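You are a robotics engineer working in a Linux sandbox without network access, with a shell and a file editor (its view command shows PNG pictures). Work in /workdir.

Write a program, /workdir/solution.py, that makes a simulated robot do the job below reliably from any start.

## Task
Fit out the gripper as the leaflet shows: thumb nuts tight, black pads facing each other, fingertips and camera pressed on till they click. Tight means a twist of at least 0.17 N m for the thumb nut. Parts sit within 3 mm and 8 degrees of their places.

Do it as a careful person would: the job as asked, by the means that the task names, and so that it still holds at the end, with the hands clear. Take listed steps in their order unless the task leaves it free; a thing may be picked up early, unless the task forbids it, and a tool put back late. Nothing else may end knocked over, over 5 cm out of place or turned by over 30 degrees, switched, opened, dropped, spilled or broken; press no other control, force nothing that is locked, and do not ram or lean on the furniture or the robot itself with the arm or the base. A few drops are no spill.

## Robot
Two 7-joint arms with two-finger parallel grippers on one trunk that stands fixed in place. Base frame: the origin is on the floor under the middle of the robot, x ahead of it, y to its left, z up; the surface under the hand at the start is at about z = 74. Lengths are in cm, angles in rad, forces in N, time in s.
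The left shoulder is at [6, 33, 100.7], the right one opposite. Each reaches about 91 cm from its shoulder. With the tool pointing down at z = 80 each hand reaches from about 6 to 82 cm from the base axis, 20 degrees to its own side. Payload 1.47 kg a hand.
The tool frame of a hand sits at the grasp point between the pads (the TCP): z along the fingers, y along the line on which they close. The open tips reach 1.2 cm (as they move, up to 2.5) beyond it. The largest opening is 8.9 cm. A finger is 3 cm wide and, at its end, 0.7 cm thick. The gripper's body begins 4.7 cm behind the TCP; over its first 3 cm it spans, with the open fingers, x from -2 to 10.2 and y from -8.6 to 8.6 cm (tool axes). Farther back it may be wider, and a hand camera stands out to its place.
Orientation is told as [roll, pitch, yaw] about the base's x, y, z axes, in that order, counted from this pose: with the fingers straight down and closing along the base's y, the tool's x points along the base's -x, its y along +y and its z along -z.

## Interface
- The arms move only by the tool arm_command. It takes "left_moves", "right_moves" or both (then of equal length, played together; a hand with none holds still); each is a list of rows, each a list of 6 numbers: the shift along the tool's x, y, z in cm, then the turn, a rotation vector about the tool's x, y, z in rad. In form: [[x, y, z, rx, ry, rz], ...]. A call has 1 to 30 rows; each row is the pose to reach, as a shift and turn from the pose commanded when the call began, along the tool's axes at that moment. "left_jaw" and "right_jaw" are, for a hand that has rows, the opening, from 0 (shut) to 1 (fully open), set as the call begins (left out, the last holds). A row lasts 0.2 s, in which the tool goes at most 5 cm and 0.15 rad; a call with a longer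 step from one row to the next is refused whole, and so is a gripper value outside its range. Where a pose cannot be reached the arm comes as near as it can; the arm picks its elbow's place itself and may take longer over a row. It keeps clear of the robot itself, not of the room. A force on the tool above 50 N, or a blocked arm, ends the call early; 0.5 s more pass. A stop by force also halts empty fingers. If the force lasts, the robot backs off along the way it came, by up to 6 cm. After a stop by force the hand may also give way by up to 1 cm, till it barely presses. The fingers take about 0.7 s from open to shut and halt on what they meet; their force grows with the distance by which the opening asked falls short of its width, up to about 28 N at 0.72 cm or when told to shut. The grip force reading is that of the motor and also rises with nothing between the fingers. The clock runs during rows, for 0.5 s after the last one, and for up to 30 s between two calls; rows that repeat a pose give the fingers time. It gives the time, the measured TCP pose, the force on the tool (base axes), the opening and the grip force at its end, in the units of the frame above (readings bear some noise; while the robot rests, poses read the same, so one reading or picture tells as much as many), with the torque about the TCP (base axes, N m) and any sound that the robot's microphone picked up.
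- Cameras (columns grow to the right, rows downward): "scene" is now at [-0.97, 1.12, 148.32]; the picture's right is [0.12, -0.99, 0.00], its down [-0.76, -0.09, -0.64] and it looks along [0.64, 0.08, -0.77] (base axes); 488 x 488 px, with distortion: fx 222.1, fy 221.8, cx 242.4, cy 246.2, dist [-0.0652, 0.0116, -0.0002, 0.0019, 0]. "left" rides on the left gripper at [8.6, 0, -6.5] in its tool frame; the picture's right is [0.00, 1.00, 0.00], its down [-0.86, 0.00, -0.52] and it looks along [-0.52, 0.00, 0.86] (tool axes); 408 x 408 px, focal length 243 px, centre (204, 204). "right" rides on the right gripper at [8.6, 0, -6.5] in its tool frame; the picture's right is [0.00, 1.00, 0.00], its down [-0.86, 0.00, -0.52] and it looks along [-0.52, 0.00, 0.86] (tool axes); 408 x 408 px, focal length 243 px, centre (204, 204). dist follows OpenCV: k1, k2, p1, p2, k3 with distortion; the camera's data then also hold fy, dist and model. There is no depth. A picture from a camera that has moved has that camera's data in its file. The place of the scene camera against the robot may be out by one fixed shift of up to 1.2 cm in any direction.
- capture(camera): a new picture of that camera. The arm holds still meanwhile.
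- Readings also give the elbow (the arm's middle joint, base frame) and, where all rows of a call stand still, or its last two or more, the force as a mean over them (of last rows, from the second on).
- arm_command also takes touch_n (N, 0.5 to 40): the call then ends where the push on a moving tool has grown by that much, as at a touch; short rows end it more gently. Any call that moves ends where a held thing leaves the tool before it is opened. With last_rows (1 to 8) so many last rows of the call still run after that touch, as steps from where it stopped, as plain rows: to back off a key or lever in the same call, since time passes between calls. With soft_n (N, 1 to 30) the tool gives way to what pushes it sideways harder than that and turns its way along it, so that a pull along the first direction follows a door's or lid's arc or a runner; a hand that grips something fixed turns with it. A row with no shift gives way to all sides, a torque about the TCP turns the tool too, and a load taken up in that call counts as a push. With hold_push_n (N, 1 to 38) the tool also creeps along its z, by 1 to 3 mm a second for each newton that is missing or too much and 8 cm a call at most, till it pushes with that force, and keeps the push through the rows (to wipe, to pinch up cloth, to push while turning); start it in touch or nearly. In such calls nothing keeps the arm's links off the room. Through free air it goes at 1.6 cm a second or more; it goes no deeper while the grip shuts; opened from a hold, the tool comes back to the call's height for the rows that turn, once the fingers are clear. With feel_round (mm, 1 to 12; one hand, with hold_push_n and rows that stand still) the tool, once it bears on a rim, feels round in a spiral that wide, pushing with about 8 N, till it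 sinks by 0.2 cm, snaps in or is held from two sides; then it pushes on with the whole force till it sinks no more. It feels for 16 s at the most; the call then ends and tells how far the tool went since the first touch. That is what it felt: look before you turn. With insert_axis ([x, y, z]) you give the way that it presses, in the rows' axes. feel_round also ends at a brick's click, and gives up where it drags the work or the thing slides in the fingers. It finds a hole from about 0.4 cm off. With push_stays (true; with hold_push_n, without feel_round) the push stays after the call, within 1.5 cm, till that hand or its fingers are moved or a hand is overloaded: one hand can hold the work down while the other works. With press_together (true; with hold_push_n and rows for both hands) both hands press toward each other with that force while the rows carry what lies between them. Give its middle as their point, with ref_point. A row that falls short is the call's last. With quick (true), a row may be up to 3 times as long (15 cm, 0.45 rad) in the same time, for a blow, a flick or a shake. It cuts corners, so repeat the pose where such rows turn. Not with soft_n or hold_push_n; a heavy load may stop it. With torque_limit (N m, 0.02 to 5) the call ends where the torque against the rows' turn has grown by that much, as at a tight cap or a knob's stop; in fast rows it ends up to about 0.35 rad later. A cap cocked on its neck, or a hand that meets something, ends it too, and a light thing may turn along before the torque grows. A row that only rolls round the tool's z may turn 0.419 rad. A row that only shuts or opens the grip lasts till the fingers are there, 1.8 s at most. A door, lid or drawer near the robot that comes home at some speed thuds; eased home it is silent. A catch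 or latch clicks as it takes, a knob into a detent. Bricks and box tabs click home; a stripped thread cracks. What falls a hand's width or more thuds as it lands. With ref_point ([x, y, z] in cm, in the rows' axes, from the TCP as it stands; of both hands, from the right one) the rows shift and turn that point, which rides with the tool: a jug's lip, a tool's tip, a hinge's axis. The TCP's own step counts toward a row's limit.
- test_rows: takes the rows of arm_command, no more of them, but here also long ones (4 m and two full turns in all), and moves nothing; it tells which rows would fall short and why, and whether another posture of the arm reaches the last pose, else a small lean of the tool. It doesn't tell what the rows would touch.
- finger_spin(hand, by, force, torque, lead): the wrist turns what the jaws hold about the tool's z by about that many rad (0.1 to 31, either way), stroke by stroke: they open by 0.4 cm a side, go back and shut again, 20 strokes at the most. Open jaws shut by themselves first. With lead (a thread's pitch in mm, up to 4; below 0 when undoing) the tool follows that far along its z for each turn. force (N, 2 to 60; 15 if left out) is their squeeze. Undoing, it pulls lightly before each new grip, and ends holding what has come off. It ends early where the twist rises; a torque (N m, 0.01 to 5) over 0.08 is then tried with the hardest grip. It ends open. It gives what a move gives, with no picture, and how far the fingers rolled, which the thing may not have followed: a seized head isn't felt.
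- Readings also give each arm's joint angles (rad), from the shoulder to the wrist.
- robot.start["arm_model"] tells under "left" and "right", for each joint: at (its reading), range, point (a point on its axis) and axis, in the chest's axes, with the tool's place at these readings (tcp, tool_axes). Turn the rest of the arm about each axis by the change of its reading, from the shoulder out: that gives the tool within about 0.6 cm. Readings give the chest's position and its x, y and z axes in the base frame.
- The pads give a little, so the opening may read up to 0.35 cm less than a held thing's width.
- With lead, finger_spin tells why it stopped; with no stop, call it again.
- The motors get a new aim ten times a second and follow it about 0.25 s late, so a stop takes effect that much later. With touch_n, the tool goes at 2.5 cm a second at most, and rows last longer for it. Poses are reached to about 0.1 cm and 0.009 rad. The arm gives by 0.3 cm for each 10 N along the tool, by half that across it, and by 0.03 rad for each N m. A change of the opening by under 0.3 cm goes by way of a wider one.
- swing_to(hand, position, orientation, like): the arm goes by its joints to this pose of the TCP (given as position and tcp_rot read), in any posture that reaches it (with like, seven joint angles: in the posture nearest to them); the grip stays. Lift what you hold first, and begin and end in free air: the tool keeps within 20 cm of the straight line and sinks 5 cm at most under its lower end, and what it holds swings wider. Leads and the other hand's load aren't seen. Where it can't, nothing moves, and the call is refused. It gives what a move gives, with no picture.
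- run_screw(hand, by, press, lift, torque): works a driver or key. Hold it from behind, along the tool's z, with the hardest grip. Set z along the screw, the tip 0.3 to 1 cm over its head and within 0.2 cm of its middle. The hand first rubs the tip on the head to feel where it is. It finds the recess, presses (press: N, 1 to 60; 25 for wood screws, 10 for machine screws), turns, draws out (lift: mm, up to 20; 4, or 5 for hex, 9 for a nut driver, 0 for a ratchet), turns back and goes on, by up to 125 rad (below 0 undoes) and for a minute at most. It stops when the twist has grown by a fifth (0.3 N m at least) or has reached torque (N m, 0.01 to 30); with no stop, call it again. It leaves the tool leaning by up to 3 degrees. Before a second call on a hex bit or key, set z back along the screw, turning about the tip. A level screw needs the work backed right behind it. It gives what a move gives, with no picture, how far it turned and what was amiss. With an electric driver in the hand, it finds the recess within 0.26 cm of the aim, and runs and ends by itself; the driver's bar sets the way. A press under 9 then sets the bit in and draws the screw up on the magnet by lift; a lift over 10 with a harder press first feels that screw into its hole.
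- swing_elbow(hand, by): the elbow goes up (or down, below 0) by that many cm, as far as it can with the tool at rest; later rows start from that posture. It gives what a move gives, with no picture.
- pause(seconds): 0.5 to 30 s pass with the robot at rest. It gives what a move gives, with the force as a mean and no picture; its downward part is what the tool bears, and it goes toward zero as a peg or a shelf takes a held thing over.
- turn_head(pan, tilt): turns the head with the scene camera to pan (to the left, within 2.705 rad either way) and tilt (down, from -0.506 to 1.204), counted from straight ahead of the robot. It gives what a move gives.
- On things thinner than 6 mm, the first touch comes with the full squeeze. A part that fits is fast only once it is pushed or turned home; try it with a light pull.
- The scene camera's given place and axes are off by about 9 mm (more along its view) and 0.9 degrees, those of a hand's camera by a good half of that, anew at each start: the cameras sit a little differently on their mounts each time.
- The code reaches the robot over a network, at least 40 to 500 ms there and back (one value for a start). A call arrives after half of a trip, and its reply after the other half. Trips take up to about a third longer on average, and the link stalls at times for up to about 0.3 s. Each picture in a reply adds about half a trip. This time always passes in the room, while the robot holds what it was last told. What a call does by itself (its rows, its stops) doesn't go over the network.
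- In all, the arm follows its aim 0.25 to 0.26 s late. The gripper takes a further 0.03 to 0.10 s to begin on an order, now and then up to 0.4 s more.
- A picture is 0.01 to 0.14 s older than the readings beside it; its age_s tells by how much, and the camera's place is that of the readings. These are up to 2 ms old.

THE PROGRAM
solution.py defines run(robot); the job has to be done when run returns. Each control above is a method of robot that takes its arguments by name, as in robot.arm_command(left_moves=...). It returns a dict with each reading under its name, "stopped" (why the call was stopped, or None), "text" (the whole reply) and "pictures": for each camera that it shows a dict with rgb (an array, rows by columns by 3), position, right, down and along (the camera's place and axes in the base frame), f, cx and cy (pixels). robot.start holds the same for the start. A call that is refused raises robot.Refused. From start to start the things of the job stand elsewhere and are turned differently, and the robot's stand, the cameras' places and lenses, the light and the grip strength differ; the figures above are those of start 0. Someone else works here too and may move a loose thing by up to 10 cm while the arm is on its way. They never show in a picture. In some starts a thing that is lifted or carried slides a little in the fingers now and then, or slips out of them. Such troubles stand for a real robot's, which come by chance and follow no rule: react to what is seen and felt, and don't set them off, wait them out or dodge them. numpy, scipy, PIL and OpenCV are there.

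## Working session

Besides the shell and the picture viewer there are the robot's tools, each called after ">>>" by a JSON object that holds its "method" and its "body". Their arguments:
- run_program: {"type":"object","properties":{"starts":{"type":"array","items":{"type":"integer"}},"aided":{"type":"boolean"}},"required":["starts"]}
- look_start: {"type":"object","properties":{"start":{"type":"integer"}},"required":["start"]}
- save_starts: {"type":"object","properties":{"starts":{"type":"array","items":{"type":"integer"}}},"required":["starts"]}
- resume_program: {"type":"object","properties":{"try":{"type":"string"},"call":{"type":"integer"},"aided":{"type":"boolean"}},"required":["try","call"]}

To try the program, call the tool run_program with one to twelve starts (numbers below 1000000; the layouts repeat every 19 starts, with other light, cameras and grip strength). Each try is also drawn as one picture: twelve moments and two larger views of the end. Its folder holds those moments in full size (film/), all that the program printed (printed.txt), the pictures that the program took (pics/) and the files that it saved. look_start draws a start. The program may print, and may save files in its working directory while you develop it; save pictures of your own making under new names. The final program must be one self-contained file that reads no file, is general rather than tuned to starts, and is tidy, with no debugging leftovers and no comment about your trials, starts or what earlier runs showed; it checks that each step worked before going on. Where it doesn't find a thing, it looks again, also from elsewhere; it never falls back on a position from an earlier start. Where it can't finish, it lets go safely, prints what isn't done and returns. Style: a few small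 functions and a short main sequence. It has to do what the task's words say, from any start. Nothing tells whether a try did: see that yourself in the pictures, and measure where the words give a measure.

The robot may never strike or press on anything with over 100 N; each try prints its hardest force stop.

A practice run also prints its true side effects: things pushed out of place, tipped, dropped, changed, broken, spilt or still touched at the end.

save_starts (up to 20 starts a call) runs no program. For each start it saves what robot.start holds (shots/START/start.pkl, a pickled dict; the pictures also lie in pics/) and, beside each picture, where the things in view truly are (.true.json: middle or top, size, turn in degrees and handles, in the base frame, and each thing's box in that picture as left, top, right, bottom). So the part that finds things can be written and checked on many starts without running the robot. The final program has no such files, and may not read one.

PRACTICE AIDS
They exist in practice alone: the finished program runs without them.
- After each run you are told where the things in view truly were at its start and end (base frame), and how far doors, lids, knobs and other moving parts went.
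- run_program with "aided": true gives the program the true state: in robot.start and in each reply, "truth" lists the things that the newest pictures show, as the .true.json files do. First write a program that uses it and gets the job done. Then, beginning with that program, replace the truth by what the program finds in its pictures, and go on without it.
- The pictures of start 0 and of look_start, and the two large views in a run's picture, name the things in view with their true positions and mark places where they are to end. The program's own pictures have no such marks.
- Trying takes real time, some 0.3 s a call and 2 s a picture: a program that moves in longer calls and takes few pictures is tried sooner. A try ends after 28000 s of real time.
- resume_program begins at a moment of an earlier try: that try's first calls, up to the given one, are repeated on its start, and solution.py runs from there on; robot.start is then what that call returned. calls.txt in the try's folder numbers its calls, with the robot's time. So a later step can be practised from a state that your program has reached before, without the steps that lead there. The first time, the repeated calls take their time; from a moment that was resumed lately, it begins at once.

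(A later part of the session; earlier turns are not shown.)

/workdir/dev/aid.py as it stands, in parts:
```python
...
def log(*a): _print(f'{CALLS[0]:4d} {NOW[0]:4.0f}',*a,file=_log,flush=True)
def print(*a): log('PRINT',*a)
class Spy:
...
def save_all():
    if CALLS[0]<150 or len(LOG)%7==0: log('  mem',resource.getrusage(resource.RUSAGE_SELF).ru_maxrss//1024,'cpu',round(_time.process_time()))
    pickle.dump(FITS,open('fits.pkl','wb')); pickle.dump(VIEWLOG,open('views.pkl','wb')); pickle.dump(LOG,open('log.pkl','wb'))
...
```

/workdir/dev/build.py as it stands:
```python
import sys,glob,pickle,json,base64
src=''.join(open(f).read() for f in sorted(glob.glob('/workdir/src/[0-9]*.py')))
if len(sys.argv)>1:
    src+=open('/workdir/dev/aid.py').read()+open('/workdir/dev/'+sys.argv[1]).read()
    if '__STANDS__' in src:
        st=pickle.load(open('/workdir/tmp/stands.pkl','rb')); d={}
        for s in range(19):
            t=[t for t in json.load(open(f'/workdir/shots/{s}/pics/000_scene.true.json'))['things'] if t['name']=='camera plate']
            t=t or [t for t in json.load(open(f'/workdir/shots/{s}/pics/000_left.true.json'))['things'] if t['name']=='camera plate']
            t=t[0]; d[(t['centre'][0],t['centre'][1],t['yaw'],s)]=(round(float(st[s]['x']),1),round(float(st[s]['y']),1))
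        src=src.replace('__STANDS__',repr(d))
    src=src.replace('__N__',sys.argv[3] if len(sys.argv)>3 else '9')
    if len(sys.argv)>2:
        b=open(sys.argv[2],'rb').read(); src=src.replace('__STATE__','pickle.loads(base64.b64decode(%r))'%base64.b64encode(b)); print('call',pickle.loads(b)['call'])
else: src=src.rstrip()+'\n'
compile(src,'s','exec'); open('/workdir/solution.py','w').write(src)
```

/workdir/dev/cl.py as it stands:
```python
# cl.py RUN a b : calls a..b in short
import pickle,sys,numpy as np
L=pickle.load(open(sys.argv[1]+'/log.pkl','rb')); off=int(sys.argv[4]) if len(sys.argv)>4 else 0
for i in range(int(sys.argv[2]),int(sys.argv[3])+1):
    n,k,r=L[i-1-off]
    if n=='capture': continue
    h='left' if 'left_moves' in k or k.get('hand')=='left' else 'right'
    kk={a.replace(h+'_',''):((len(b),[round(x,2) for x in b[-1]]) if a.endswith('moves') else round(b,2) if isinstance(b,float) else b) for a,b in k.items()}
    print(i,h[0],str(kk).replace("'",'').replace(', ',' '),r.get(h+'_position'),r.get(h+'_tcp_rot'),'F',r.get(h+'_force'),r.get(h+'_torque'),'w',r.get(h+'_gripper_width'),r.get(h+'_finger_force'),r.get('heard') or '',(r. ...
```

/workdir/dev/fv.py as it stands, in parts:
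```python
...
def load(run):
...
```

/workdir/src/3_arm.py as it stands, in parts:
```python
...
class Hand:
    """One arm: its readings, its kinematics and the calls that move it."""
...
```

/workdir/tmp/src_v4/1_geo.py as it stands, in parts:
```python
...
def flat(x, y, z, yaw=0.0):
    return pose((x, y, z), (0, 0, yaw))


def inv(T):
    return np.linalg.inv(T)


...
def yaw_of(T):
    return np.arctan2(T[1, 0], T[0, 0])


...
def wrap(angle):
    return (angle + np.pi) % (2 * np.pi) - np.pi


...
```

```bash
cd /workdir; head -8 runs/028_start85/printed.txt | cut -c1-200; echo; head -12 runs/028_start84/printed.txt| cut -c1-200; grep heard runs/028_start8*/log.txt | cut -c1-200; python3 dev/cl.py runs/028_start85 145 149;  python3 dev/cl.py runs/028_start85 173 184; python3 dev/cl.py runs/028_start84 171 177; python3 dev/cl.py runs/028_start84 200 216
```

```text
146 hover [60.15  1.52 82.76] F [-0.3 -0.4 -0.7] w 4.4   [([60.2, 1.5, 81.3], 1)]
147 set [60.12  1.51 81.55] F [ 2.3  0.3 -1. ] w 4.4 snap stopped in row 6  [([60.2, 1.5, 80.1], 0)]
  height 0.08
151 free [59.97  1.49 88.17] F [0.3 0.5 0.2] w 6.21   [([60.2, 1.5, 80.1], 0)]
   seen [0.01 0.02 0.14] [-0.002  0.003  0.003] 0.95
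156 press 4 [60.32  1.5  83.96] F [-0.5  1.6  0.2] w 0.01  stopped in row 10 [([60.2, 1.5, 80.1], 0)]
158 press 7 [60.19  1.48 83.96] F [1.  0.1 0.6] w 0.01  stopped in row 10 [([60.2, 1.5, 80.1], 0)]
160 press 10 [60.2   1.54 83.97] F [-0.1 -0.6  1.4] w 0.01  stopped in row 12 [([60.2, 1.5, 80.1], 0)]

172 hover [65.22  1.67 83.84] F [ 0.1  0.1 -0.3] w 2.98   [([65.2, 1.6, 81.3], 0)]
173 set [65.22  1.6  82.65] F [ 0.  0. -1.] w 2.98 snap stopped in row 6  [([65.2, 1.6, 80.1], 0)]
  height 0.1
177 free [65.16  1.67 89.25] F [ 0.1 -0.4 -0.4] w 6.21   [([65.2, 1.6, 80.1], 0)]
   seen [-0.03  0.02  0.14] [ 0.009 -0.001  0.001] 0.88
182 press 4 [65.31  1.61 83.95] F [-0.2 -0.3  1.7] w 0.01  stopped in row 12 [([65.2, 1.6, 80.1], 0)]
184 press 7 [65.21  1.59 83.97] F [0.9 0.2 0.5] w 0.01  stopped in row 10 [([65.2, 1.6, 80.1], 0)]
186 press 10 [65.24  1.5  83.95] F [-0.4  1.   0.8] w 0.01  stopped in row 12 [([65.2, 1.6, 80.1], 0)]
188 press 13 [65.29  1.53 83.95] F [-0.3  0.4  0.9] w 0.01  stopped in row 13 [([65.2, 1.6, 80.1], 0)]
190 press 16 [65.27  1.55 83.95] F [-0.7 -0.5  1.1] w 0.01  stopped in row 14 [([65.2, 1.6, 80.1], 0)]
192 press 20 [65.3   1.69 83.95] F [0.4 1.  1.1] w 0.01  stopped in row 14 [([65.2, 1.5, 80.1], 0)]
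194 press 25 [65.22  1.45 83.95] F [-2.2  0.5  2.7] w 0.01  stopped in row 14 [([65.2, 1.5, 80.1], 0)]
runs/028_start84/log.txt: 173  274    arm_co: heard: snap | row 6 (left hand): touch;  F [0.0, 0.0, -1.0] Tz 0.01 w 2.98
runs/028_start85/log.txt: 147  228    arm_co: heard: snap | row 6 (left hand): touch;  F [2.3, 0.3, -1.0] Tz 0.05 w 4.4
runs/028_start85/log.txt: 181  277    arm_co: heard: pop F [-0.2, 0.4, 0.5] Tz 0.01 w 4.39
runs/028_start85/log.txt: 190  289    arm_co: heard: snap | row 11 (left hand): touch;  F [0.2, 0.2, 0.3] Tz 0.02 w 0.0
145 l {moves: (1 [-0.02 0.03 0.09 0.0 -0.0 -0.0])} [60.15, 1.52, 82.73] [0.0, 0.012, 3.138] F [-0.5, -0.1, 0.0] [-0.01, 0.01, -0.01] w 4.4 20.7  
146 l {moves: (1 [-0.0 0.0 0.0 0.0 -0.0 -0.0])} [60.15, 1.52, 82.76] [0.0, 0.012, 3.138] F [-0.3, -0.4, -0.7] [-0.02, -0.01, -0.02] w 4.4 21.2  
147 l {touch_n: 3 moves: (7 [-0.02 0.01 2.0 -0.0 -0.0 -0.0])} [60.12, 1.51, 81.55] [-0.004, 0.008, 3.14] F [2.3, 0.3, -1.0] [-0.06, -0.03, 0.05] w 4.4 21.5 snap stopped in row 6 (
148 l {moves: (3 [0.0 0.0 0.0 -0.0 -0.0 -0.0])} [60.12, 1.5, 81.55] [-0.004, 0.008, 3.14] F [2.1, 0.0, -1.6] [0.02, 0.03, 0.03] w 4.4 20.5  
149 l {moves: (1 [0.0 0.01 -0.0 -0.0 -0.0 -0.0])} [60.12, 1.5, 81.55] [-0.004, 0.008, 3.14] F [1.8, 0.1, -2.4] [0.02, -0.01, 0.04] w 4.4 20.3  
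173 l {moves: (4 [0.0 -0.0 6.5 0.0 0.0 -0.0])} [60.16, 1.47, 81.42] [-0.002, 0.009, 3.138] F [0.3, -0.3, 0.2] [0.0, -0.01, -0.01] w 6.24 0.1  
174 l {moves: (1 [0.0 0.0 0.0 -0.0 -0.0 0.0]) jaw: 0.0} [60.16, 1.51, 81.39] [-0.002, 0.007, 3.138] F [0.5, 0.7, 0.3] [-0.02, 0.0, -0.02] w 4.39 21.2  
175 l {moves: (3 [0.0 -0.0 -0.08 -0.0 -0.0 0.0])} [60.14, 1.52, 81.42] [-0.003, 0.005, 3.138] F [-0.3, 0.3, -1.1] [0.0, 0.07, 0.04] w 4.39 20.8  
176 l {moves: (3 [0.0 -0.0 -0.08 -0.0 -0.0 0.0])} [60.22, 1.51, 81.54] [-0.002, 0.005, 3.138] F [-1.8, -1.0, 0.5] [0.06, 0.09, 0.05] w 4.39 21.3  
177 l {moves: (3 [0.0 -0.0 -0.08 -0.0 -0.0 0.0])} [60.19, 1.54, 81.69] [-0.003, 0.007, 3.138] F [0.0, -0.4, -1.6] [-0.01, 0.08, 0.01] w 4.39 21.1  
178 l {moves: (3 [0.0 -0.0 -0.08 -0.0 -0.0 0.0])} [60.18, 1.54, 81.74] [-0.004, 0.005, 3.139] F [-0.2, 0.3, -2.1] [0.05, 0.0, -0.05] w 4.39 20.7  
179 l {moves: (3 [0.0 -0.0 -0.08 -0.0 -0.0 0.0])} [60.22, 1.48, 81.8] [-0.003, 0.007, 3.14] F [0.4, 0.5, -1.7] [0.05, 0.02, 0.08] w 4.39 20.2  
180 l {moves: (3 [0.0 -0.0 -0.08 -0.0 -0.0 0.0])} [60.22, 1.48, 81.8] [-0.003, 0.007, 3.14] F [0.0, 0.9, -1.5] [0.07, 0.05, 0.09] w 4.39 21.2  
181 l {moves: (3 [0.0 -0.0 -0.08 -0.0 -0.0 0.0])} [60.19, 1.34, 82.03] [-0.001, 0.007, 3.136] F [-0.2, 0.4, 0.5] [0.01, 0.02, 0.01] w 4.39 20.5 pop 
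182 l {touch_n: 2 moves: (11 [-0.02 0.01 2.0 -0.0 -0.0 0.0])} [60.21, 1.48, 81.51] [-0.002, 0.007, 3.138] F [0.5, -0.5, -0.1] [0.0, -0.01, -0.01] w 4.39 20.7  stopped in row 4 (
183 l {moves: (1 [0.0 0.0 0.0 0.0 -0.0 0.0])} [60.21, 1.48, 81.51] [-0.002, 0.007, 3.138] F [-0.4, -0.2, 0.0] [0.01, 0.0, 0.06] w 4.39 20.4  
184 l {moves: (1 [0.0 0.0 0.0 0.0 -0.0 0.0]) jaw: 0.7} [60.21, 1.48, 81.51] [-0.002, 0.007, 3.138] F [0.0, 0.7, -0.5] [0.0, 0.01, 0.0] w 6.22 0.0  
171 l {moves: (1 [0.0 -0.03 0.0 0.0 -0.0 -0.0])} [65.21, 1.66, 83.83] [0.0, -0.002, 1.579] F [-0.2, -0.4, -0.4] [0.02, 0.01, 0.02] w 2.98 28.4  
172 l {moves: (1 [0.0 0.0 0.0 0.0 0.0 -0.0])} [65.22, 1.67, 83.84] [0.0, 0.0, 1.579] F [0.1, 0.1, -0.3] [0.0, 0.02, 0.0] w 2.98 27.9  
173 l {touch_n: 3 moves: (7 [-0.01 0.01 2.0 -0.0 -0.0 -0.0])} [65.22, 1.6, 82.65] [-0.002, 0.002, 1.58] F [0.0, 0.0, -1.0] [0.01, 0.0, 0.01] w 2.98 28.0 snap stopped in row 6 (
174 l {moves: (3 [0.0 0.0 0.0 -0.0 -0.0 0.0])} [65.2, 1.63, 82.69] [0.0, 0.004, 1.578] F [-0.7, -1.1, -1.3] [-0.04, 0.07, -0.13] w 2.98 27.6  
175 l {moves: (1 [-0.03 0.02 -0.04 -0.0 0.0 0.0])} [65.19, 1.67, 82.69] [0.002, 0.005, 1.576] F [-0.3, -0.7, -2.4] [-0.01, 0.06, -0.05] w 2.98 28.4  
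176 l {moves: (1 [0.0 0.0 0.0 -0.0 0.0 -0.0]) jaw: 0.7} [65.26, 1.67, 82.77] [0.002, 0.005, 1.576] F [-0.1, 0.2, 0.7] [0.0, -0.02, 0.02] w 6.21 0.0  
177 l {touch_n: 12 moves: (4 [0.0 0.0 -6.5 -0.0 -0.0 0.0])} [65.16, 1.67, 89.25] [0.0, 0.005, 1.576] F [0.1, -0.4, -0.4] [-0.01, 0.04, -0.01] w 6.21 0.2  
200 l {moves: (1 [0.0 0.0 0.0 0.0 0.0 -0.0]) jaw: 0.0} [65.2, 1.67, 82.62] [0.0, 0.007, 1.578] F [0.0, 0.7, -0.2] [0.0, 0.05, 0.01] w 2.99 27.4  
201 l {moves: (3 [0.0 0.0 -0.08 0.0 0.0 -0.0])} [65.18, 1.68, 82.64] [0.002, 0.005, 1.578] F [-0.1, 0.0, 0.5] [0.03, 0.05, 0.02] w 2.99 28.1  
202 l {moves: (3 [0.0 0.0 -0.08 0.0 0.0 -0.0])} [65.2, 1.7, 82.7] [0.002, 0.005, 1.578] F [-1.2, 0.4, -0.7] [0.02, 0.07, -0.02] w 2.99 27.3  
203 l {moves: (3 [0.0 0.0 -0.08 0.0 0.0 -0.0])} [65.2, 1.69, 82.81] [0.002, 0.005, 1.578] F [-0.2, 0.4, 0.6] [0.02, 0.04, 0.02] w 2.99 28.3  
204 l {moves: (3 [0.0 0.0 -0.08 0.0 0.0 -0.0])} [65.18, 1.69, 82.93] [0.002, 0.005, 1.578] F [-0.4, 0.0, -1.7] [0.02, 0.0, -0.03] w 2.99 27.6  
205 l {moves: (3 [0.0 0.0 -0.08 0.0 0.0 -0.0])} [65.18, 1.7, 82.97] [0.002, 0.005, 1.578] F [-0.2, -0.1, -2.6] [0.0, 0.08, -0.01] w 2.99 27.9  
206 l {moves: (3 [0.0 0.0 -0.08 0.0 0.0 -0.0])} [65.16, 1.7, 83.11] [0.002, 0.007, 1.578] F [-1.0, 0.6, -1.2] [-0.01, 0.05, 0.0] w 2.99 27.8  
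207 l {moves: (3 [0.0 0.0 -0.08 0.0 0.0 -0.0])} [65.16, 1.7, 83.15] [0.002, 0.007, 1.578] F [-0.7, -0.2, -1.8] [-0.05, 0.04, -0.03] w 2.99 27.4  
208 l {moves: (3 [0.0 0.0 -0.08 0.0 0.0 -0.0])} [65.19, 1.71, 83.22] [0.002, 0.007, 1.578] F [0.9, -0.9, -1.6] [-0.02, 0.05, 0.01] w 2.99 27.7  
209 l {moves: (3 [0.0 0.0 -0.08 0.0 0.0 -0.0])} [65.17, 1.7, 83.34] [0.002, 0.007, 1.578] F [-0.4, -0.3, -1.6] [0.03, 0.04, 0.02] w 2.99 27.7  
210 l {moves: (3 [0.0 0.0 -0.08 0.0 0.0 -0.0])} [65.17, 1.7, 83.36] [0.002, 0.007, 1.578] F [-0.1, -0.4, -1.7] [0.02, 0.04, 0.0] w 2.99 27.8  
211 l {moves: (3 [0.0 0.0 -0.08 0.0 0.0 -0.0])} [65.17, 1.71, 83.42] [0.002, 0.007, 1.578] F [-0.6, 1.1, -2.4] [0.03, 0.03, -0.02] w 2.99 27.8  
212 l {moves: (3 [0.0 0.0 -0.08 0.0 0.0 -0.0])} [65.17, 1.7, 83.55] [0.002, 0.005, 1.578] F [0.1, -0.8, -1.8] [0.03, 0.05, 0.03] w 2.99 27.4  
213 l {moves: (3 [0.0 0.0 -0.08 0.0 0.0 -0.0])} [65.17, 1.7, 83.59] [0.002, 0.007, 1.578] F [0.3, -1.5, -1.7] [0.0, 0.09, 0.01] w 2.99 27.7  
214 l {moves: (3 [0.0 0.0 -0.08 0.0 0.0 -0.0])} [65.16, 1.7, 83.69] [0.002, 0.005, 1.578] F [0.4, -0.6, -1.9] [-0.02, 0.0, 0.02] w 2.99 28.2  
215 l {touch_n: 2 moves: (11 [-0.01 0.0 2.0 0.0 -0.0 -0.0])} [65.16, 1.67, 82.62] [0.0, 0.007, 1.58] F [-0.1, -0.1, -0.5] [0.02, 0.02, -0.01] w 2.99 27.8  stopped in row 8 (
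216 l {moves: (1 [0.0 -0.0 0.0 -0.0 -0.0 0.0])} [65.16, 1.67, 82.62] [0.0, 0.007, 1.58] F [0.1, 0.3, -0.8] [0.0, 0.03, 0.06] w 2.99 27.7  
```

```bash
cd /workdir; python3 dev/cl.py runs/026_start85 617 643 | grep -E "torque_l|jaw: 0.0" | cut -c1-220; echo;  python3 dev/cl.py runs/026_start85 760 818 | grep torque_l | cut -c1-220; echo; python3 dev/cl.py runs/026_start81 705 808 | grep torque_l | cut -c1-220; grep -E "pick thumb" runs/026_start8[15]/log.txt | cut -c1-200
```

```text
617 l {torque_limit: 0.2 moves: (10 [0.48 -0.68 -0.02 0.04 -0.0 1.2])} [67.21, 8.43, 89.23] [0.002, -0.035, 1.152] F [0.6, 0.1, 0.2] [0.0, 0.02, 0.01] w 2.43 20.7  
619 l {moves: (2 [-0.0 0.0 0.0 -0.0 -0.0 0.0]) jaw: 0.0} [66.35, 8.43, 89.23] [0.0, -0.035, 2.354] F [0.4, -0.1, 0.0] [-0.01, 0.04, 0.02] w 2.41 21.1  
620 l {torque_limit: 0.2 moves: (10 [0.48 -0.68 -0.02 0.04 -0.0 1.2])} [67.26, 8.51, 89.2] [0.0, -0.036, 1.152] F [-0.5, 2.7, 1.1] [0.07, 0.03, -0.03] w 2.41 21.5  
622 l {moves: (2 [-0.0 0.0 0.0 -0.0 -0.0 0.0]) jaw: 0.0} [66.44, 8.28, 89.21] [-0.002, -0.033, 2.355] F [-0.8, -1.0, -0.4] [0.0, 0.01, 0.02] w 2.36 21.1  
623 l {torque_limit: 0.2 moves: (10 [0.48 -0.68 -0.02 0.04 -0.0 1.2])} [67.14, 8.39, 89.26] [0.0, -0.036, 1.155] F [0.7, 0.4, 0.2] [0.04, 0.02, 0.0] w 2.36 21.6  
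625 l {moves: (2 [-0.0 0.0 0.0 -0.0 -0.0 0.0]) jaw: 0.0} [66.38, 8.23, 89.18] [-0.002, -0.033, 2.351] F [-0.9, 0.2, 0.0] [0.03, -0.02, -0.02] w 2.33 21.0  
626 l {torque_limit: 0.2 moves: (10 [0.48 -0.68 -0.02 0.04 -0.0 1.2])} [67.21, 8.42, 89.16] [0.001, -0.035, 1.153] F [0.1, -0.5, 0.8] [0.0, 0.03, -0.03] w 2.33 20.7  
628 l {moves: (2 [-0.0 0.0 0.0 -0.0 -0.0 0.0]) jaw: 0.0} [66.47, 8.32, 89.3] [0.0, -0.035, 2.351] F [-0.8, 1.3, 2.2] [-0.02, 0.05, -0.01] w 2.4 21.1  
629 l {torque_limit: 0.2 moves: (10 [0.48 -0.68 -0.02 0.04 -0.0 1.2])} [66.7, 8.4, 89.25] [-0.004, -0.035, 1.896] F [0.0, -0.3, 0.6] [-0.02, 0.01, -0.04] w 2.37 20.6  stopped in row 5 (
631 l {moves: (2 [-0.0 0.0 0.0 -0.0 -0.0 0.0]) jaw: 0.0} [66.33, 8.34, 89.35] [0.002, -0.033, 2.363] F [-0.1, 0.0, -0.1] [0.03, -0.02, 0.0] w 2.43 20.9  
632 l {torque_limit: 0.3 moves: (21 [0.48 -0.68 -0.02 0.04 -0.0 1.2])} [67.22, 8.46, 89.27] [-0.002, -0.031, 1.164] F [0.7, -0.3, 0.4] [0.02, 0.03, 0.12] w 2.43 20.9  
634 l {moves: (2 [-0.0 0.0 0.0 -0.0 -0.0 0.0]) jaw: 0.0} [66.35, 8.37, 89.31] [0.003, -0.032, 2.363] F [0.3, 0.9, -0.8] [0.04, -0.01, 0.04] w 2.37 21.0  
635 l {torque_limit: 0.3 moves: (21 [0.48 -0.68 -0.02 0.04 -0.0 1.2])} [67.12, 8.48, 89.28] [0.0, -0.03, 1.162] F [1.5, -0.4, 0.0] [-0.04, -0.12, 0.19] w 2.41 20.7  
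637 l {moves: (2 [-0.0 0.0 0.0 -0.0 -0.0 0.0]) jaw: 0.0} [66.35, 8.31, 89.28] [0.002, -0.035, 2.361] F [0.2, 0.4, 1.3] [-0.01, 0.01, 0.04] w 2.35 20.9  
638 l {torque_limit: 0.25 moves: (21 [0.48 -0.68 -0.02 0.04 -0.0 1.2])} [67.18, 8.35, 89.23] [-0.002, -0.032, 1.163] F [2.7, -1.0, 0.0] [0.03, -0.08, 0.18] w 2.4 21.1  
640 l {moves: (2 [-0.0 0.0 0.0 -0.0 -0.0 0.0]) jaw: 0.0} [66.3, 8.38, 89.24] [0.001, -0.031, 2.363] F [0.5, -0.4, 0.4] [0.04, -0.04, 0.06] w 2.37 21.5  
641 l {torque_limit: 0.21 moves: (21 [0.48 -0.68 -0.02 0.04 -0.0 1.2])} [66.74, 8.47, 89.23] [0.0, -0.035, 1.784] F [1.0, 1.0, 0.3] [0.0, 0.0, 0.04] w 2.37 21.1  stopped in row 11 

760 r {torque_limit: 0.2 moves: (10 [0.29 -0.35 0.06 -0.23 -0.0 1.18])} [66.34, -5.04, 89.42] [0.002, 0.201, -2.526] F [-1.2, 0.3, 4.2] [0.06, 0.01, 0.03] w 2.39 21.0  
763 r {torque_limit: 0.2 moves: (10 [0.29 -0.35 0.06 -0.23 -0.0 1.18])} [66.28, -5.08, 89.39] [0.005, 0.199, -2.524] F [1.4, -1.4, -0.4] [0.0, 0.0, -0.03] w 2.4 20.9  
766 r {torque_limit: 0.2 moves: (10 [0.29 -0.35 0.06 -0.23 -0.0 1.18])} [66.4, -5.07, 89.38] [0.004, 0.194, -2.3] F [-0.5, -0.2, -1.0] [-0.01, -0.01, 0.0] w 2.34 21.2  stopped in row 9 (
769 r {torque_limit: 0.3 moves: (21 [0.29 -0.35 0.06 -0.23 -0.0 1.18])} [66.35, -5.03, 89.33] [0.0, 0.196, -2.524] F [-0.4, 0.3, 0.4] [-0.04, -0.02, 0.12] w 2.4 20.6  
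772 r {torque_limit: 0.3 moves: (21 [0.29 -0.35 0.06 -0.23 -0.0 1.18])} [66.35, -5.03, 89.33] [0.002, 0.201, -2.522] F [2.3, 1.9, 0.3] [0.04, -0.05, 0.07] w 2.4 20.7  
775 r {torque_limit: 0.25 moves: (21 [0.29 -0.35 0.06 -0.23 -0.0 1.18])} [66.33, -5.06, 89.33] [0.004, 0.196, -2.524] F [-0.2, 0.1, -0.2] [0.01, -0.01, 0.08] w 2.41 20.2  
778 r {torque_limit: 0.21 moves: (21 [0.29 -0.35 0.06 -0.23 -0.0 1.18])} [66.4, -4.95, 89.39] [0.005, 0.196, -2.52] F [-0.1, -1.2, 0.2] [0.07, 0.0, 0.13] w 2.39 21.1  
781 r {torque_limit: 0.2 moves: (10 [0.29 -0.35 0.06 -0.23 -0.0 1.18])} [66.4, -4.95, 89.36] [0.007, 0.199, -2.524] F [0.7, 0.4, -0.1] [-0.03, 0.01, 0.08] w 2.41 21.0  
784 r {torque_limit: 0.2 moves: (10 [0.29 -0.35 0.06 -0.23 -0.0 1.18])} [66.36, -5.04, 89.4] [0.002, 0.195, -2.52] F [-1.2, 1.9, 0.6] [0.0, 0.06, 0.16] w 2.37 21.4  
787 r {torque_limit: 0.2 moves: (10 [0.29 -0.35 0.06 -0.23 -0.0 1.18])} [66.35, -5.07, 89.38] [0.0, 0.193, -2.526] F [-0.3, 0.2, -0.4] [-0.03, -0.01, 0.12] w 2.41 21.3  
790 r {torque_limit: 0.2 moves: (10 [0.29 -0.35 0.06 -0.23 -0.0 1.18])} [66.71, -5.24, 89.29] [0.003, 0.197, -1.393] F [-1.1, 1.6, -0.2] [0.03, -0.07, 0.02] w 2.4 21.0  stopped in row 2 (
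793 r {torque_limit: 0.3 moves: (21 [0.29 -0.35 0.06 -0.23 -0.0 1.18])} [66.39, -5.05, 89.33] [0.0, 0.194, -2.518] F [-1.4, 2.1, -0.5] [0.05, 0.03, 0.17] w 2.4 20.6  
796 r {torque_limit: 0.3 moves: (21 [0.29 -0.35 0.06 -0.23 -0.0 1.18])} [66.41, -5.0, 89.34] [0.005, 0.194, -2.518] F [-1.4, 0.6, -0.3] [-0.02, 0.01, 0.13] w 2.4 20.9  
799 r {torque_limit: 0.25 moves: (21 [0.29 -0.35 0.06 -0.23 -0.0 1.18])} [66.34, -5.06, 89.31] [0.0, 0.196, -2.522] F [0.7, 2.2, 0.4] [0.07, 0.03, 0.2] w 2.37 20.8  
802 r {torque_limit: 0.21 moves: (21 [0.29 -0.35 0.06 -0.23 -0.0 1.18])} [66.42, -5.09, 89.34] [-0.002, 0.192, -2.52] F [-2.3, 1.3, 0.9] [0.0, 0.02, 0.2] w 2.4 20.9  
805 r {torque_limit: 0.2 moves: (10 [0.29 -0.35 0.06 -0.23 -0.0 1.18])} [66.71, -5.31, 89.33] [0.002, 0.197, -1.415] F [-2.1, 0.3, 1.5] [-0.02, -0.06, 0.02] w 2.33 20.3  stopped in row 3 (
808 r {torque_limit: 0.3 moves: (21 [0.29 -0.35 0.06 -0.23 -0.0 1.18])} [66.4, -5.01, 89.29] [0.004, 0.192, -2.527] F [-0.7, 0.1, 0.6] [-0.04, 0.0, 0.19] w 2.4 21.3  
811 r {torque_limit: 0.3 moves: (21 [0.29 -0.35 0.06 -0.23 -0.0 1.18])} [66.29, -5.11, 89.3] [0.0, 0.195, -2.522] F [-1.3, 2.7, 0.6] [0.04, 0.06, 0.18] w 2.39 21.3  
814 r {torque_limit: 0.25 moves: (21 [0.29 -0.35 0.06 -0.23 -0.0 1.18])} [66.38, -5.08, 89.31] [-0.002, 0.194, -2.524] F [-3.5, 1.6, -0.5] [0.04, 0.03, 0.18] w 2.34 20.6  
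817 r {torque_limit: 0.21 moves: (21 [0.29 -0.35 0.06 -0.23 -0.0 1.18])} [66.72, -5.36, 89.36] [0.0, 0.197, -1.447] F [0.4, -0.4, 0.0] [-0.02, 0.0, -0.01] w 2.38 21.4  stopped in row 3 (

705 r {torque_limit: 0.2 moves: (7 [0.21 -0.4 0.07 -0.26 -0.0 0.76])} [66.29, 4.9, 89.26] [0.003, 0.321, -2.632] F [-1.5, 0.6, 0.1] [0.04, 0.01, 0.0] w 2.35 21.9  
708 r {torque_limit: 0.2 moves: (7 [0.21 -0.4 0.07 -0.26 -0.0 0.76])} [66.28, 4.87, 89.32] [0.008, 0.319, -2.629] F [-3.1, -0.2, 0.0] [0.09, 0.11, 0.0] w 2.39 21.8  
711 r {torque_limit: 0.2 moves: (7 [0.21 -0.4 0.07 -0.26 -0.0 0.76])} [66.41, 4.72, 89.27] [0.003, 0.323, -2.201] F [-0.9, 0.7, -0.1] [-0.05, -0.01, 0.0] w 2.38 21.8  stopped in row 4 (
714 r {torque_limit: 0.3 moves: (14 [0.21 -0.4 0.07 -0.26 -0.0 0.76])} [66.23, 4.93, 89.37] [0.004, 0.325, -2.622] F [-0.2, 1.1, 0.3] [-0.02, 0.01, 0.01] w 2.39 21.7  
717 r {torque_limit: 0.3 moves: (14 [0.21 -0.4 0.07 -0.26 -0.0 0.76])} [66.18, 4.91, 89.36] [0.0, 0.324, -2.618] F [-0.4, -0.2, 1.0] [0.0, 0.05, 0.02] w 2.4 22.0  
720 r {torque_limit: 0.25 moves: (14 [0.21 -0.4 0.07 -0.26 -0.0 0.76])} [66.18, 4.91, 89.36] [-0.003, 0.323, -2.623] F [1.3, -0.5, 1.0] [0.02, 0.0, 0.0] w 2.39 21.6  
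723 r {torque_limit: 0.21 moves: (14 [0.21 -0.4 0.07 -0.26 -0.0 0.76])} [66.27, 4.94, 89.4] [-0.002, 0.324, -2.621] F [-0.3, 0.0, -0.3] [0.03, 0.02, 0.04] w 2.41 22.0  
726 r {torque_limit: 0.2 moves: (7 [0.21 -0.4 0.07 -0.26 -0.0 0.76])} [66.24, 4.94, 89.36] [-0.002, 0.323, -2.621] F [-0.9, 0.8, 0.6] [0.03, -0.01, 0.04] w 2.39 22.3  
729 r {torque_limit: 0.2 moves: (7 [0.21 -0.4 0.07 -0.26 -0.0 0.76])} [66.26, 4.94, 89.32] [-0.001, 0.321, -2.623] F [-0.7, 0.7, -0.8] [-0.03, 0.06, 0.04] w 2.4 22.2  
732 r {torque_limit: 0.2 moves: (7 [0.21 -0.4 0.07 -0.26 -0.0 0.76])} [66.22, 4.9, 89.31] [0.0, 0.327, -2.619] F [-0.3, 0.2, 0.4] [0.02, 0.02, 0.09] w 2.38 22.4  
735 r {torque_limit: 0.2 moves: (7 [0.21 -0.4 0.07 -0.26 -0.0 0.76])} [66.26, 4.97, 89.34] [0.002, 0.325, -2.62] F [-0.6, -1.8, 0.3] [0.02, 0.05, 0.04] w 2.4 21.4  
738 r {torque_limit: 0.2 moves: (7 [0.21 -0.4 0.07 -0.26 -0.0 0.76])} [66.25, 4.92, 89.33] [0.0, 0.321, -2.623] F [-0.2, 2.0, 0.4] [0.0, 0.01, 0.04] w 2.4 21.4  
741 r {torque_limit: 0.2 moves: (7 [0.21 -0.4 0.07 -0.26 -0.0 0.76])} [66.29, 4.95, 89.31] [-0.002, 0.319, -2.623] F [-1.0, 1.5, 0.3] [0.05, -0.03, 0.04] w 2.37 22.0  
744 r {torque_limit: 0.2 moves: (7 [0.21 -0.4 0.07 -0.26 -0.0 0.76])} [66.3, 4.96, 89.34] [-0.003, 0.323, -2.62] F [0.3, 0.7, 0.2] [0.0, 0.03, 0.06] w 2.42 22.4  
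747 r {torque_limit: 0.2 moves: (7 [0.21 -0.4 0.07 -0.26 -0.0 0.76])} [66.26, 4.93, 89.28] [0.0, 0.323, -2.62] F [1.0, 1.0, -0.2] [0.03, 0.01, 0.07] w 2.37 22.3  
750 r {torque_limit: 0.2 moves: (7 [0.21 -0.4 0.07 -0.26 -0.0 0.76])} [66.31, 4.98, 89.28] [0.002, 0.321, -2.618] F [0.1, 0.1, 0.3] [0.01, 0.03, 0.06] w 2.43 22.6  
753 r {torque_limit: 0.2 moves: (7 [0.21 -0.4 0.07 -0.26 -0.0 0.76])} [66.38, 4.93, 89.32] [-0.002, 0.317, -2.62] F [0.4, 0.9, 1.0] [0.08, -0.01, 0.03] w 2.39 22.7  
756 r {torque_limit: 0.2 moves: (7 [0.21 -0.4 0.07 -0.26 -0.0 0.76])} [66.42, 4.99, 89.27] [0.0, 0.321, -2.619] F [-0.4, 0.3, -0.1] [0.05, 0.03, 0.05] w 2.4 21.7  
759 r {torque_limit: 0.2 moves: (7 [0.21 -0.4 0.07 -0.26 -0.0 0.76])} [66.34, 4.99, 89.32] [-0.002, 0.319, -2.618] F [-2.1, -0.4, 0.1] [0.04, 0.07, 0.1] w 2.4 21.6  
762 r {torque_limit: 0.2 moves: (7 [0.21 -0.4 0.07 -0.26 -0.0 0.76])} [66.29, 4.98, 89.3] [0.0, 0.323, -2.621] F [-1.1, 1.6, -0.5] [0.06, -0.01, 0.07] w 2.4 22.0  
765 r {torque_limit: 0.2 moves: (7 [0.21 -0.4 0.07 -0.26 -0.0 0.76])} [66.37, 4.99, 89.26] [-0.002, 0.321, -2.621] F [-1.9, 1.2, 0.2] [0.1, 0.07, 0.03] w 2.41 21.7  
768 r {torque_limit: 0.2 moves: (7 [0.21 -0.4 0.07 -0.26 -0.0 0.76])} [66.4, 4.99, 89.28] [0.002, 0.316, -2.62] F [-0.2, 0.1, -1.1] [-0.01, 0.05, 0.08] w 2.41 21.7  
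771 r {torque_limit: 0.2 moves: (7 [0.21 -0.4 0.07 -0.26 -0.0 0.76])} [66.36, 4.99, 89.32] [-0.004, 0.321, -2.625] F [-0.7, 0.8, 0.1] [0.04, 0.03, 0.07] w 2.39 21.7  
774 r {torque_limit: 0.2 moves: (7 [0.21 -0.4 0.07 -0.26 -0.0 0.76])} [66.39, 4.97, 89.31] [0.001, 0.321, -2.623] F [-2.1, 1.6, 0.4] [0.01, 0.04, 0.1] w 2.4 22.0  
777 r {torque_limit: 0.2 moves: (7 [0.21 -0.4 0.07 -0.26 -0.0 0.76])} [66.5, 4.91, 89.28] [-0.009, 0.325, -2.365] F [-0.8, -1.1, 0.0] [-0.07, -0.05, -0.04] w 2.36 21.7  stopped in row 7 (
780 r {torque_limit: 0.3 moves: (14 [0.21 -0.4 0.07 -0.26 -0.0 0.76])} [66.22, 4.93, 89.38] [0.005, 0.327, -2.626] F [3.1, 3.0, 0.3] [0.06, -0.05, 0.06] w 2.42 22.2  
783 r {torque_limit: 0.3 moves: (14 [0.21 -0.4 0.07 -0.26 -0.0 0.76])} [66.19, 4.9, 89.37] [0.004, 0.323, -2.623] F [-0.3, 3.5, 0.2] [0.01, -0.03, 0.11] w 2.39 21.6  
786 r {torque_limit: 0.25 moves: (14 [0.21 -0.4 0.07 -0.26 -0.0 0.76])} [66.21, 4.92, 89.34] [0.003, 0.323, -2.619] F [0.2, 1.5, 0.4] [-0.01, 0.01, 0.09] w 2.4 21.9  
789 r {torque_limit: 0.21 moves: (14 [0.21 -0.4 0.07 -0.26 -0.0 0.76])} [66.12, 4.9, 89.26] [0.009, 0.323, -2.623] F [-0.4, 0.8, 0.2] [-0.04, -0.02, 0.15] w 2.42 22.2  
792 r {torque_limit: 0.2 moves: (7 [0.21 -0.4 0.07 -0.26 -0.0 0.76])} [66.18, 4.89, 89.37] [0.002, 0.323, -2.625] F [-1.9, 2.0, -1.0] [0.0, 0.03, 0.11] w 2.4 21.8  
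795 r {torque_limit: 0.2 moves: (7 [0.21 -0.4 0.07 -0.26 -0.0 0.76])} [66.53, 4.57, 89.31] [0.003, 0.323, -1.892] F [-0.1, 1.0, -0.7] [-0.02, -0.05, 0.02] w 2.36 22.3  stopped in row 2 (
798 r {torque_limit: 0.3 moves: (14 [0.21 -0.4 0.07 -0.26 -0.0 0.76])} [66.19, 4.92, 89.35] [0.004, 0.319, -2.627] F [-0.9, 0.3, 0.2] [0.0, 0.01, 0.17] w 2.42 22.2  
801 r {torque_limit: 0.3 moves: (14 [0.21 -0.4 0.07 -0.26 -0.0 0.76])} [66.17, 4.9, 89.33] [0.005, 0.323, -2.624] F [-0.1, 0.8, -0.2] [0.01, 0.03, 0.12] w 2.4 21.7  
804 r {torque_limit: 0.25 moves: (14 [0.21 -0.4 0.07 -0.26 -0.0 0.76])} [66.22, 4.94, 89.32] [0.007, 0.321, -2.627] F [-0.2, 0.9, -0.2] [0.04, 0.0, 0.11] w 2.38 21.6  
807 r {torque_limit: 0.21 moves: (14 [0.21 -0.4 0.07 -0.26 -0.0 0.76])} [66.46, 4.6, 89.35] [0.0, 0.325, -1.935] F [-1.7, 0.4, 1.2] [-0.04, -0.07, 0.04] w 2.38 21.5  stopped in row 3 (
runs/026_start81/log.txt: 391  656  pick thumb nut cost 4.8 left w2.4+1.8 turn 1.2 from [72.4 21.6 74.7] G[-1.1  0.   3. ] pick -103/10 place -74/10 rest 0>0 to [66.7 17.8 86.9] z[-0. -0.  1.]
runs/026_start81/log.txt: 530  970  pick thumb nut cost 6.5 right w2.4+1.8 turn 0.8 from [ 46.5 -28.   74.7] G[0.8 0.  3.1] pick 138/20 place -104/20 rest 0>0 to [67.   5.1 86.9] z[-0. -0.  1.]
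runs/026_start85/log.txt: 506  812  pick thumb nut cost 2.3 left w2.4+1.8 turn 1.2 from [54.9  7.6 74.7] G[-0.7  0.   2.8] pick -152/0 place 136/0 rest 0>0 to [66.7  7.8 86.9] z[0. 0. 1.]
runs/026_start85/log.txt: 647 1119  pick thumb nut cost 4.9 right w2.4+1.8 turn 1.2 from [ 77.3 -17.9  74.7] G[-0.4  0.   3.2] pick -148/10 place -75/10 rest 0>0 to [66.8 -4.8 86.9] z[0. 0. 1.]
```

```bash
cd /workdir; python3 - <<'E'
import glob,pickle,re
out={}
for f in sorted(glob.glob('runs/0*/log.pkl')):
    try: L=pickle.load(open(f,'rb'))
    except Exception: continue
    for h in('left','right'):
        F=sorted(r.get(h+'_finger_force') for n,k,r in L if r.get(h+'_finger_force') and r.get(h+'_gripper_width',0)>2 and r.get(h+'_finger_force')>10)
        if len(F)>8: out.setdefault(int(re.search(r'start(\d+)',f)[1]),{})[h[0]]=F[len(F)//2]
print(out)
E
cat > dev/x3.py <<'E'
_send=Hand.send; NUTAT=[None]
def send(h,poses,width=None,**o):
    r=_send(h,poses,width,**o)
    if 'torque_limit' in o:
        tr=[t for t in h.reply.get('truth',[]) if t['name']=='thumb nut' and np.linalg.norm(np.array(t['centre'])-h.at[:3,3])<5]
        log('    stroke',o['torque_limit'],len(poses),(h.reply['stopped'] or '-')[11:17],'Tz',h.reply[h.name+'_torque'][2],'F',h.force,'w',h.width,[(t['centre'],t['yaw'],t['tilt']) for t in tr])
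    return r
Hand.send=send
_tighten=tighten
def tighten(plan,goal):
    r=_tighten(plan,goal); hand=plan.hand
    def turned(): return wrap(-yaw_of(inv(goal) @ hand.aim @ inv(hand.hold)))
    def arc(end, step, height=0.1):
        angles = np.linspace(turned(), end, int(abs(end - turned()) / step) + 2)[1:]
        return [goal @ flat(0, 0, height, -angle) @ hand.hold for angle in angles]
    for step in (.04,.13):
        log('  step',step)
        for limit in (.15,.17,.19,.21,.23,.25,.27,.19,.21,.23):
            hand.send([hand.aim] + arc(0, 0.13), plan.width + 0.8); hand.send([hand.aim] * 2, 0); hand.send(arc(plan.turn, step)[:30], torque_limit=limit)
    return r
STEPS=STEPS[:6]
_run=run
def run(robot):
    try: _run(Spy(robot))
    finally: save_all(); log('END')
E
python3 dev/build.py x3.py
```

```text
{16: {'r': 27.9, 'l': 27.9}, 57: {'l': 27.9, 'r': 27.9}, 59: {'l': 27.9, 'r': 27.9}, 60: {'l': 27.9}, 61: {'l': 21.9}, 62: {'l': 26.9}, 63: {'l': 27.9, 'r': 27.9}, 65: {'l': 28.2}, 71: {'l': 27.8, 'r': 27.8}, 72: {'l': 27.9, 'r': 27.9}, 73: {'l': 27.9, 'r': 27.9}, 74: {'l': 21.9, 'r': 21.8}, 80: {'l': 27.8, 'r': 28.0}, 81: {'l': 21.9, 'r': 21.9}, 82: {'l': 27.9, 'r': 27.9}, 83: {'l': 27.9, 'r': 27.9}, 84: {'l': 27.9, 'r': 27.9}, 85: {'l': 20.8, 'r': 21.0}}
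```

>>> {"method": "run_program", "body": {"starts": [81], "aided": true}}

```text
start 81: the program ran to its end; ended at 1450 s after 738 calls; force stops 0; side effects: none; picture: runs/029_start81/film.png
truly, at the start (base frame, cm): camera plate middle [46.7, 20.2, 74.8], turned 77.0 degrees; gripper body middle [70.9, 32.9, 78.1], turned 58.0 degrees; gripper finger middle [65.9, -2.8, 77.6], turned -135.0 degrees; gripper finger middle [58.6, -15.2, 77.6], turned 40.0 degrees; thumb nut middle [72.4, 21.6, 74.7], turned -113.0 degrees; fingertip middle [58.2, -4.3, 75.4], turned 52.0 degrees; thumb nut middle [46.5, -27.9, 74.7], turned -90.0 degrees; fingertip middle [49.0, -1.8, 75.4], turned -17.0 degrees; wrist camera middle [74.1, 5.8, 75.4], turned -114.0 degrees; plate rest middle [58.8, 28.5, 74.7], turned -90.0 degrees
truly, at the end (base frame, cm): camera plate middle [63.8, 11.5, 78.8], turned -89.0 degrees; gripper body middle [66.8, 11.5, 82.8], turned -91.0 degrees; gripper finger middle [66.7, 7.0, 89.0], turned -92.0 degrees; gripper finger middle [66.9, 15.9, 89.0], turned 89.0 degrees; thumb nut middle [66.9, 17.8, 86.9], turned -104.0 degrees; fingertip middle [58.2, -4.3, 75.4], turned 52.0 degrees; thumb nut middle [66.7, 5.2, 86.9], turned -56.0 degrees; fingertip middle [49.0, -1.8, 75.4], turned -17.0 degrees; wrist camera middle [74.1, 5.8, 75.4], turned -114.0 degrees; plate rest middle [58.8, 28.5, 74.7], turned -90.0 degrees
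```

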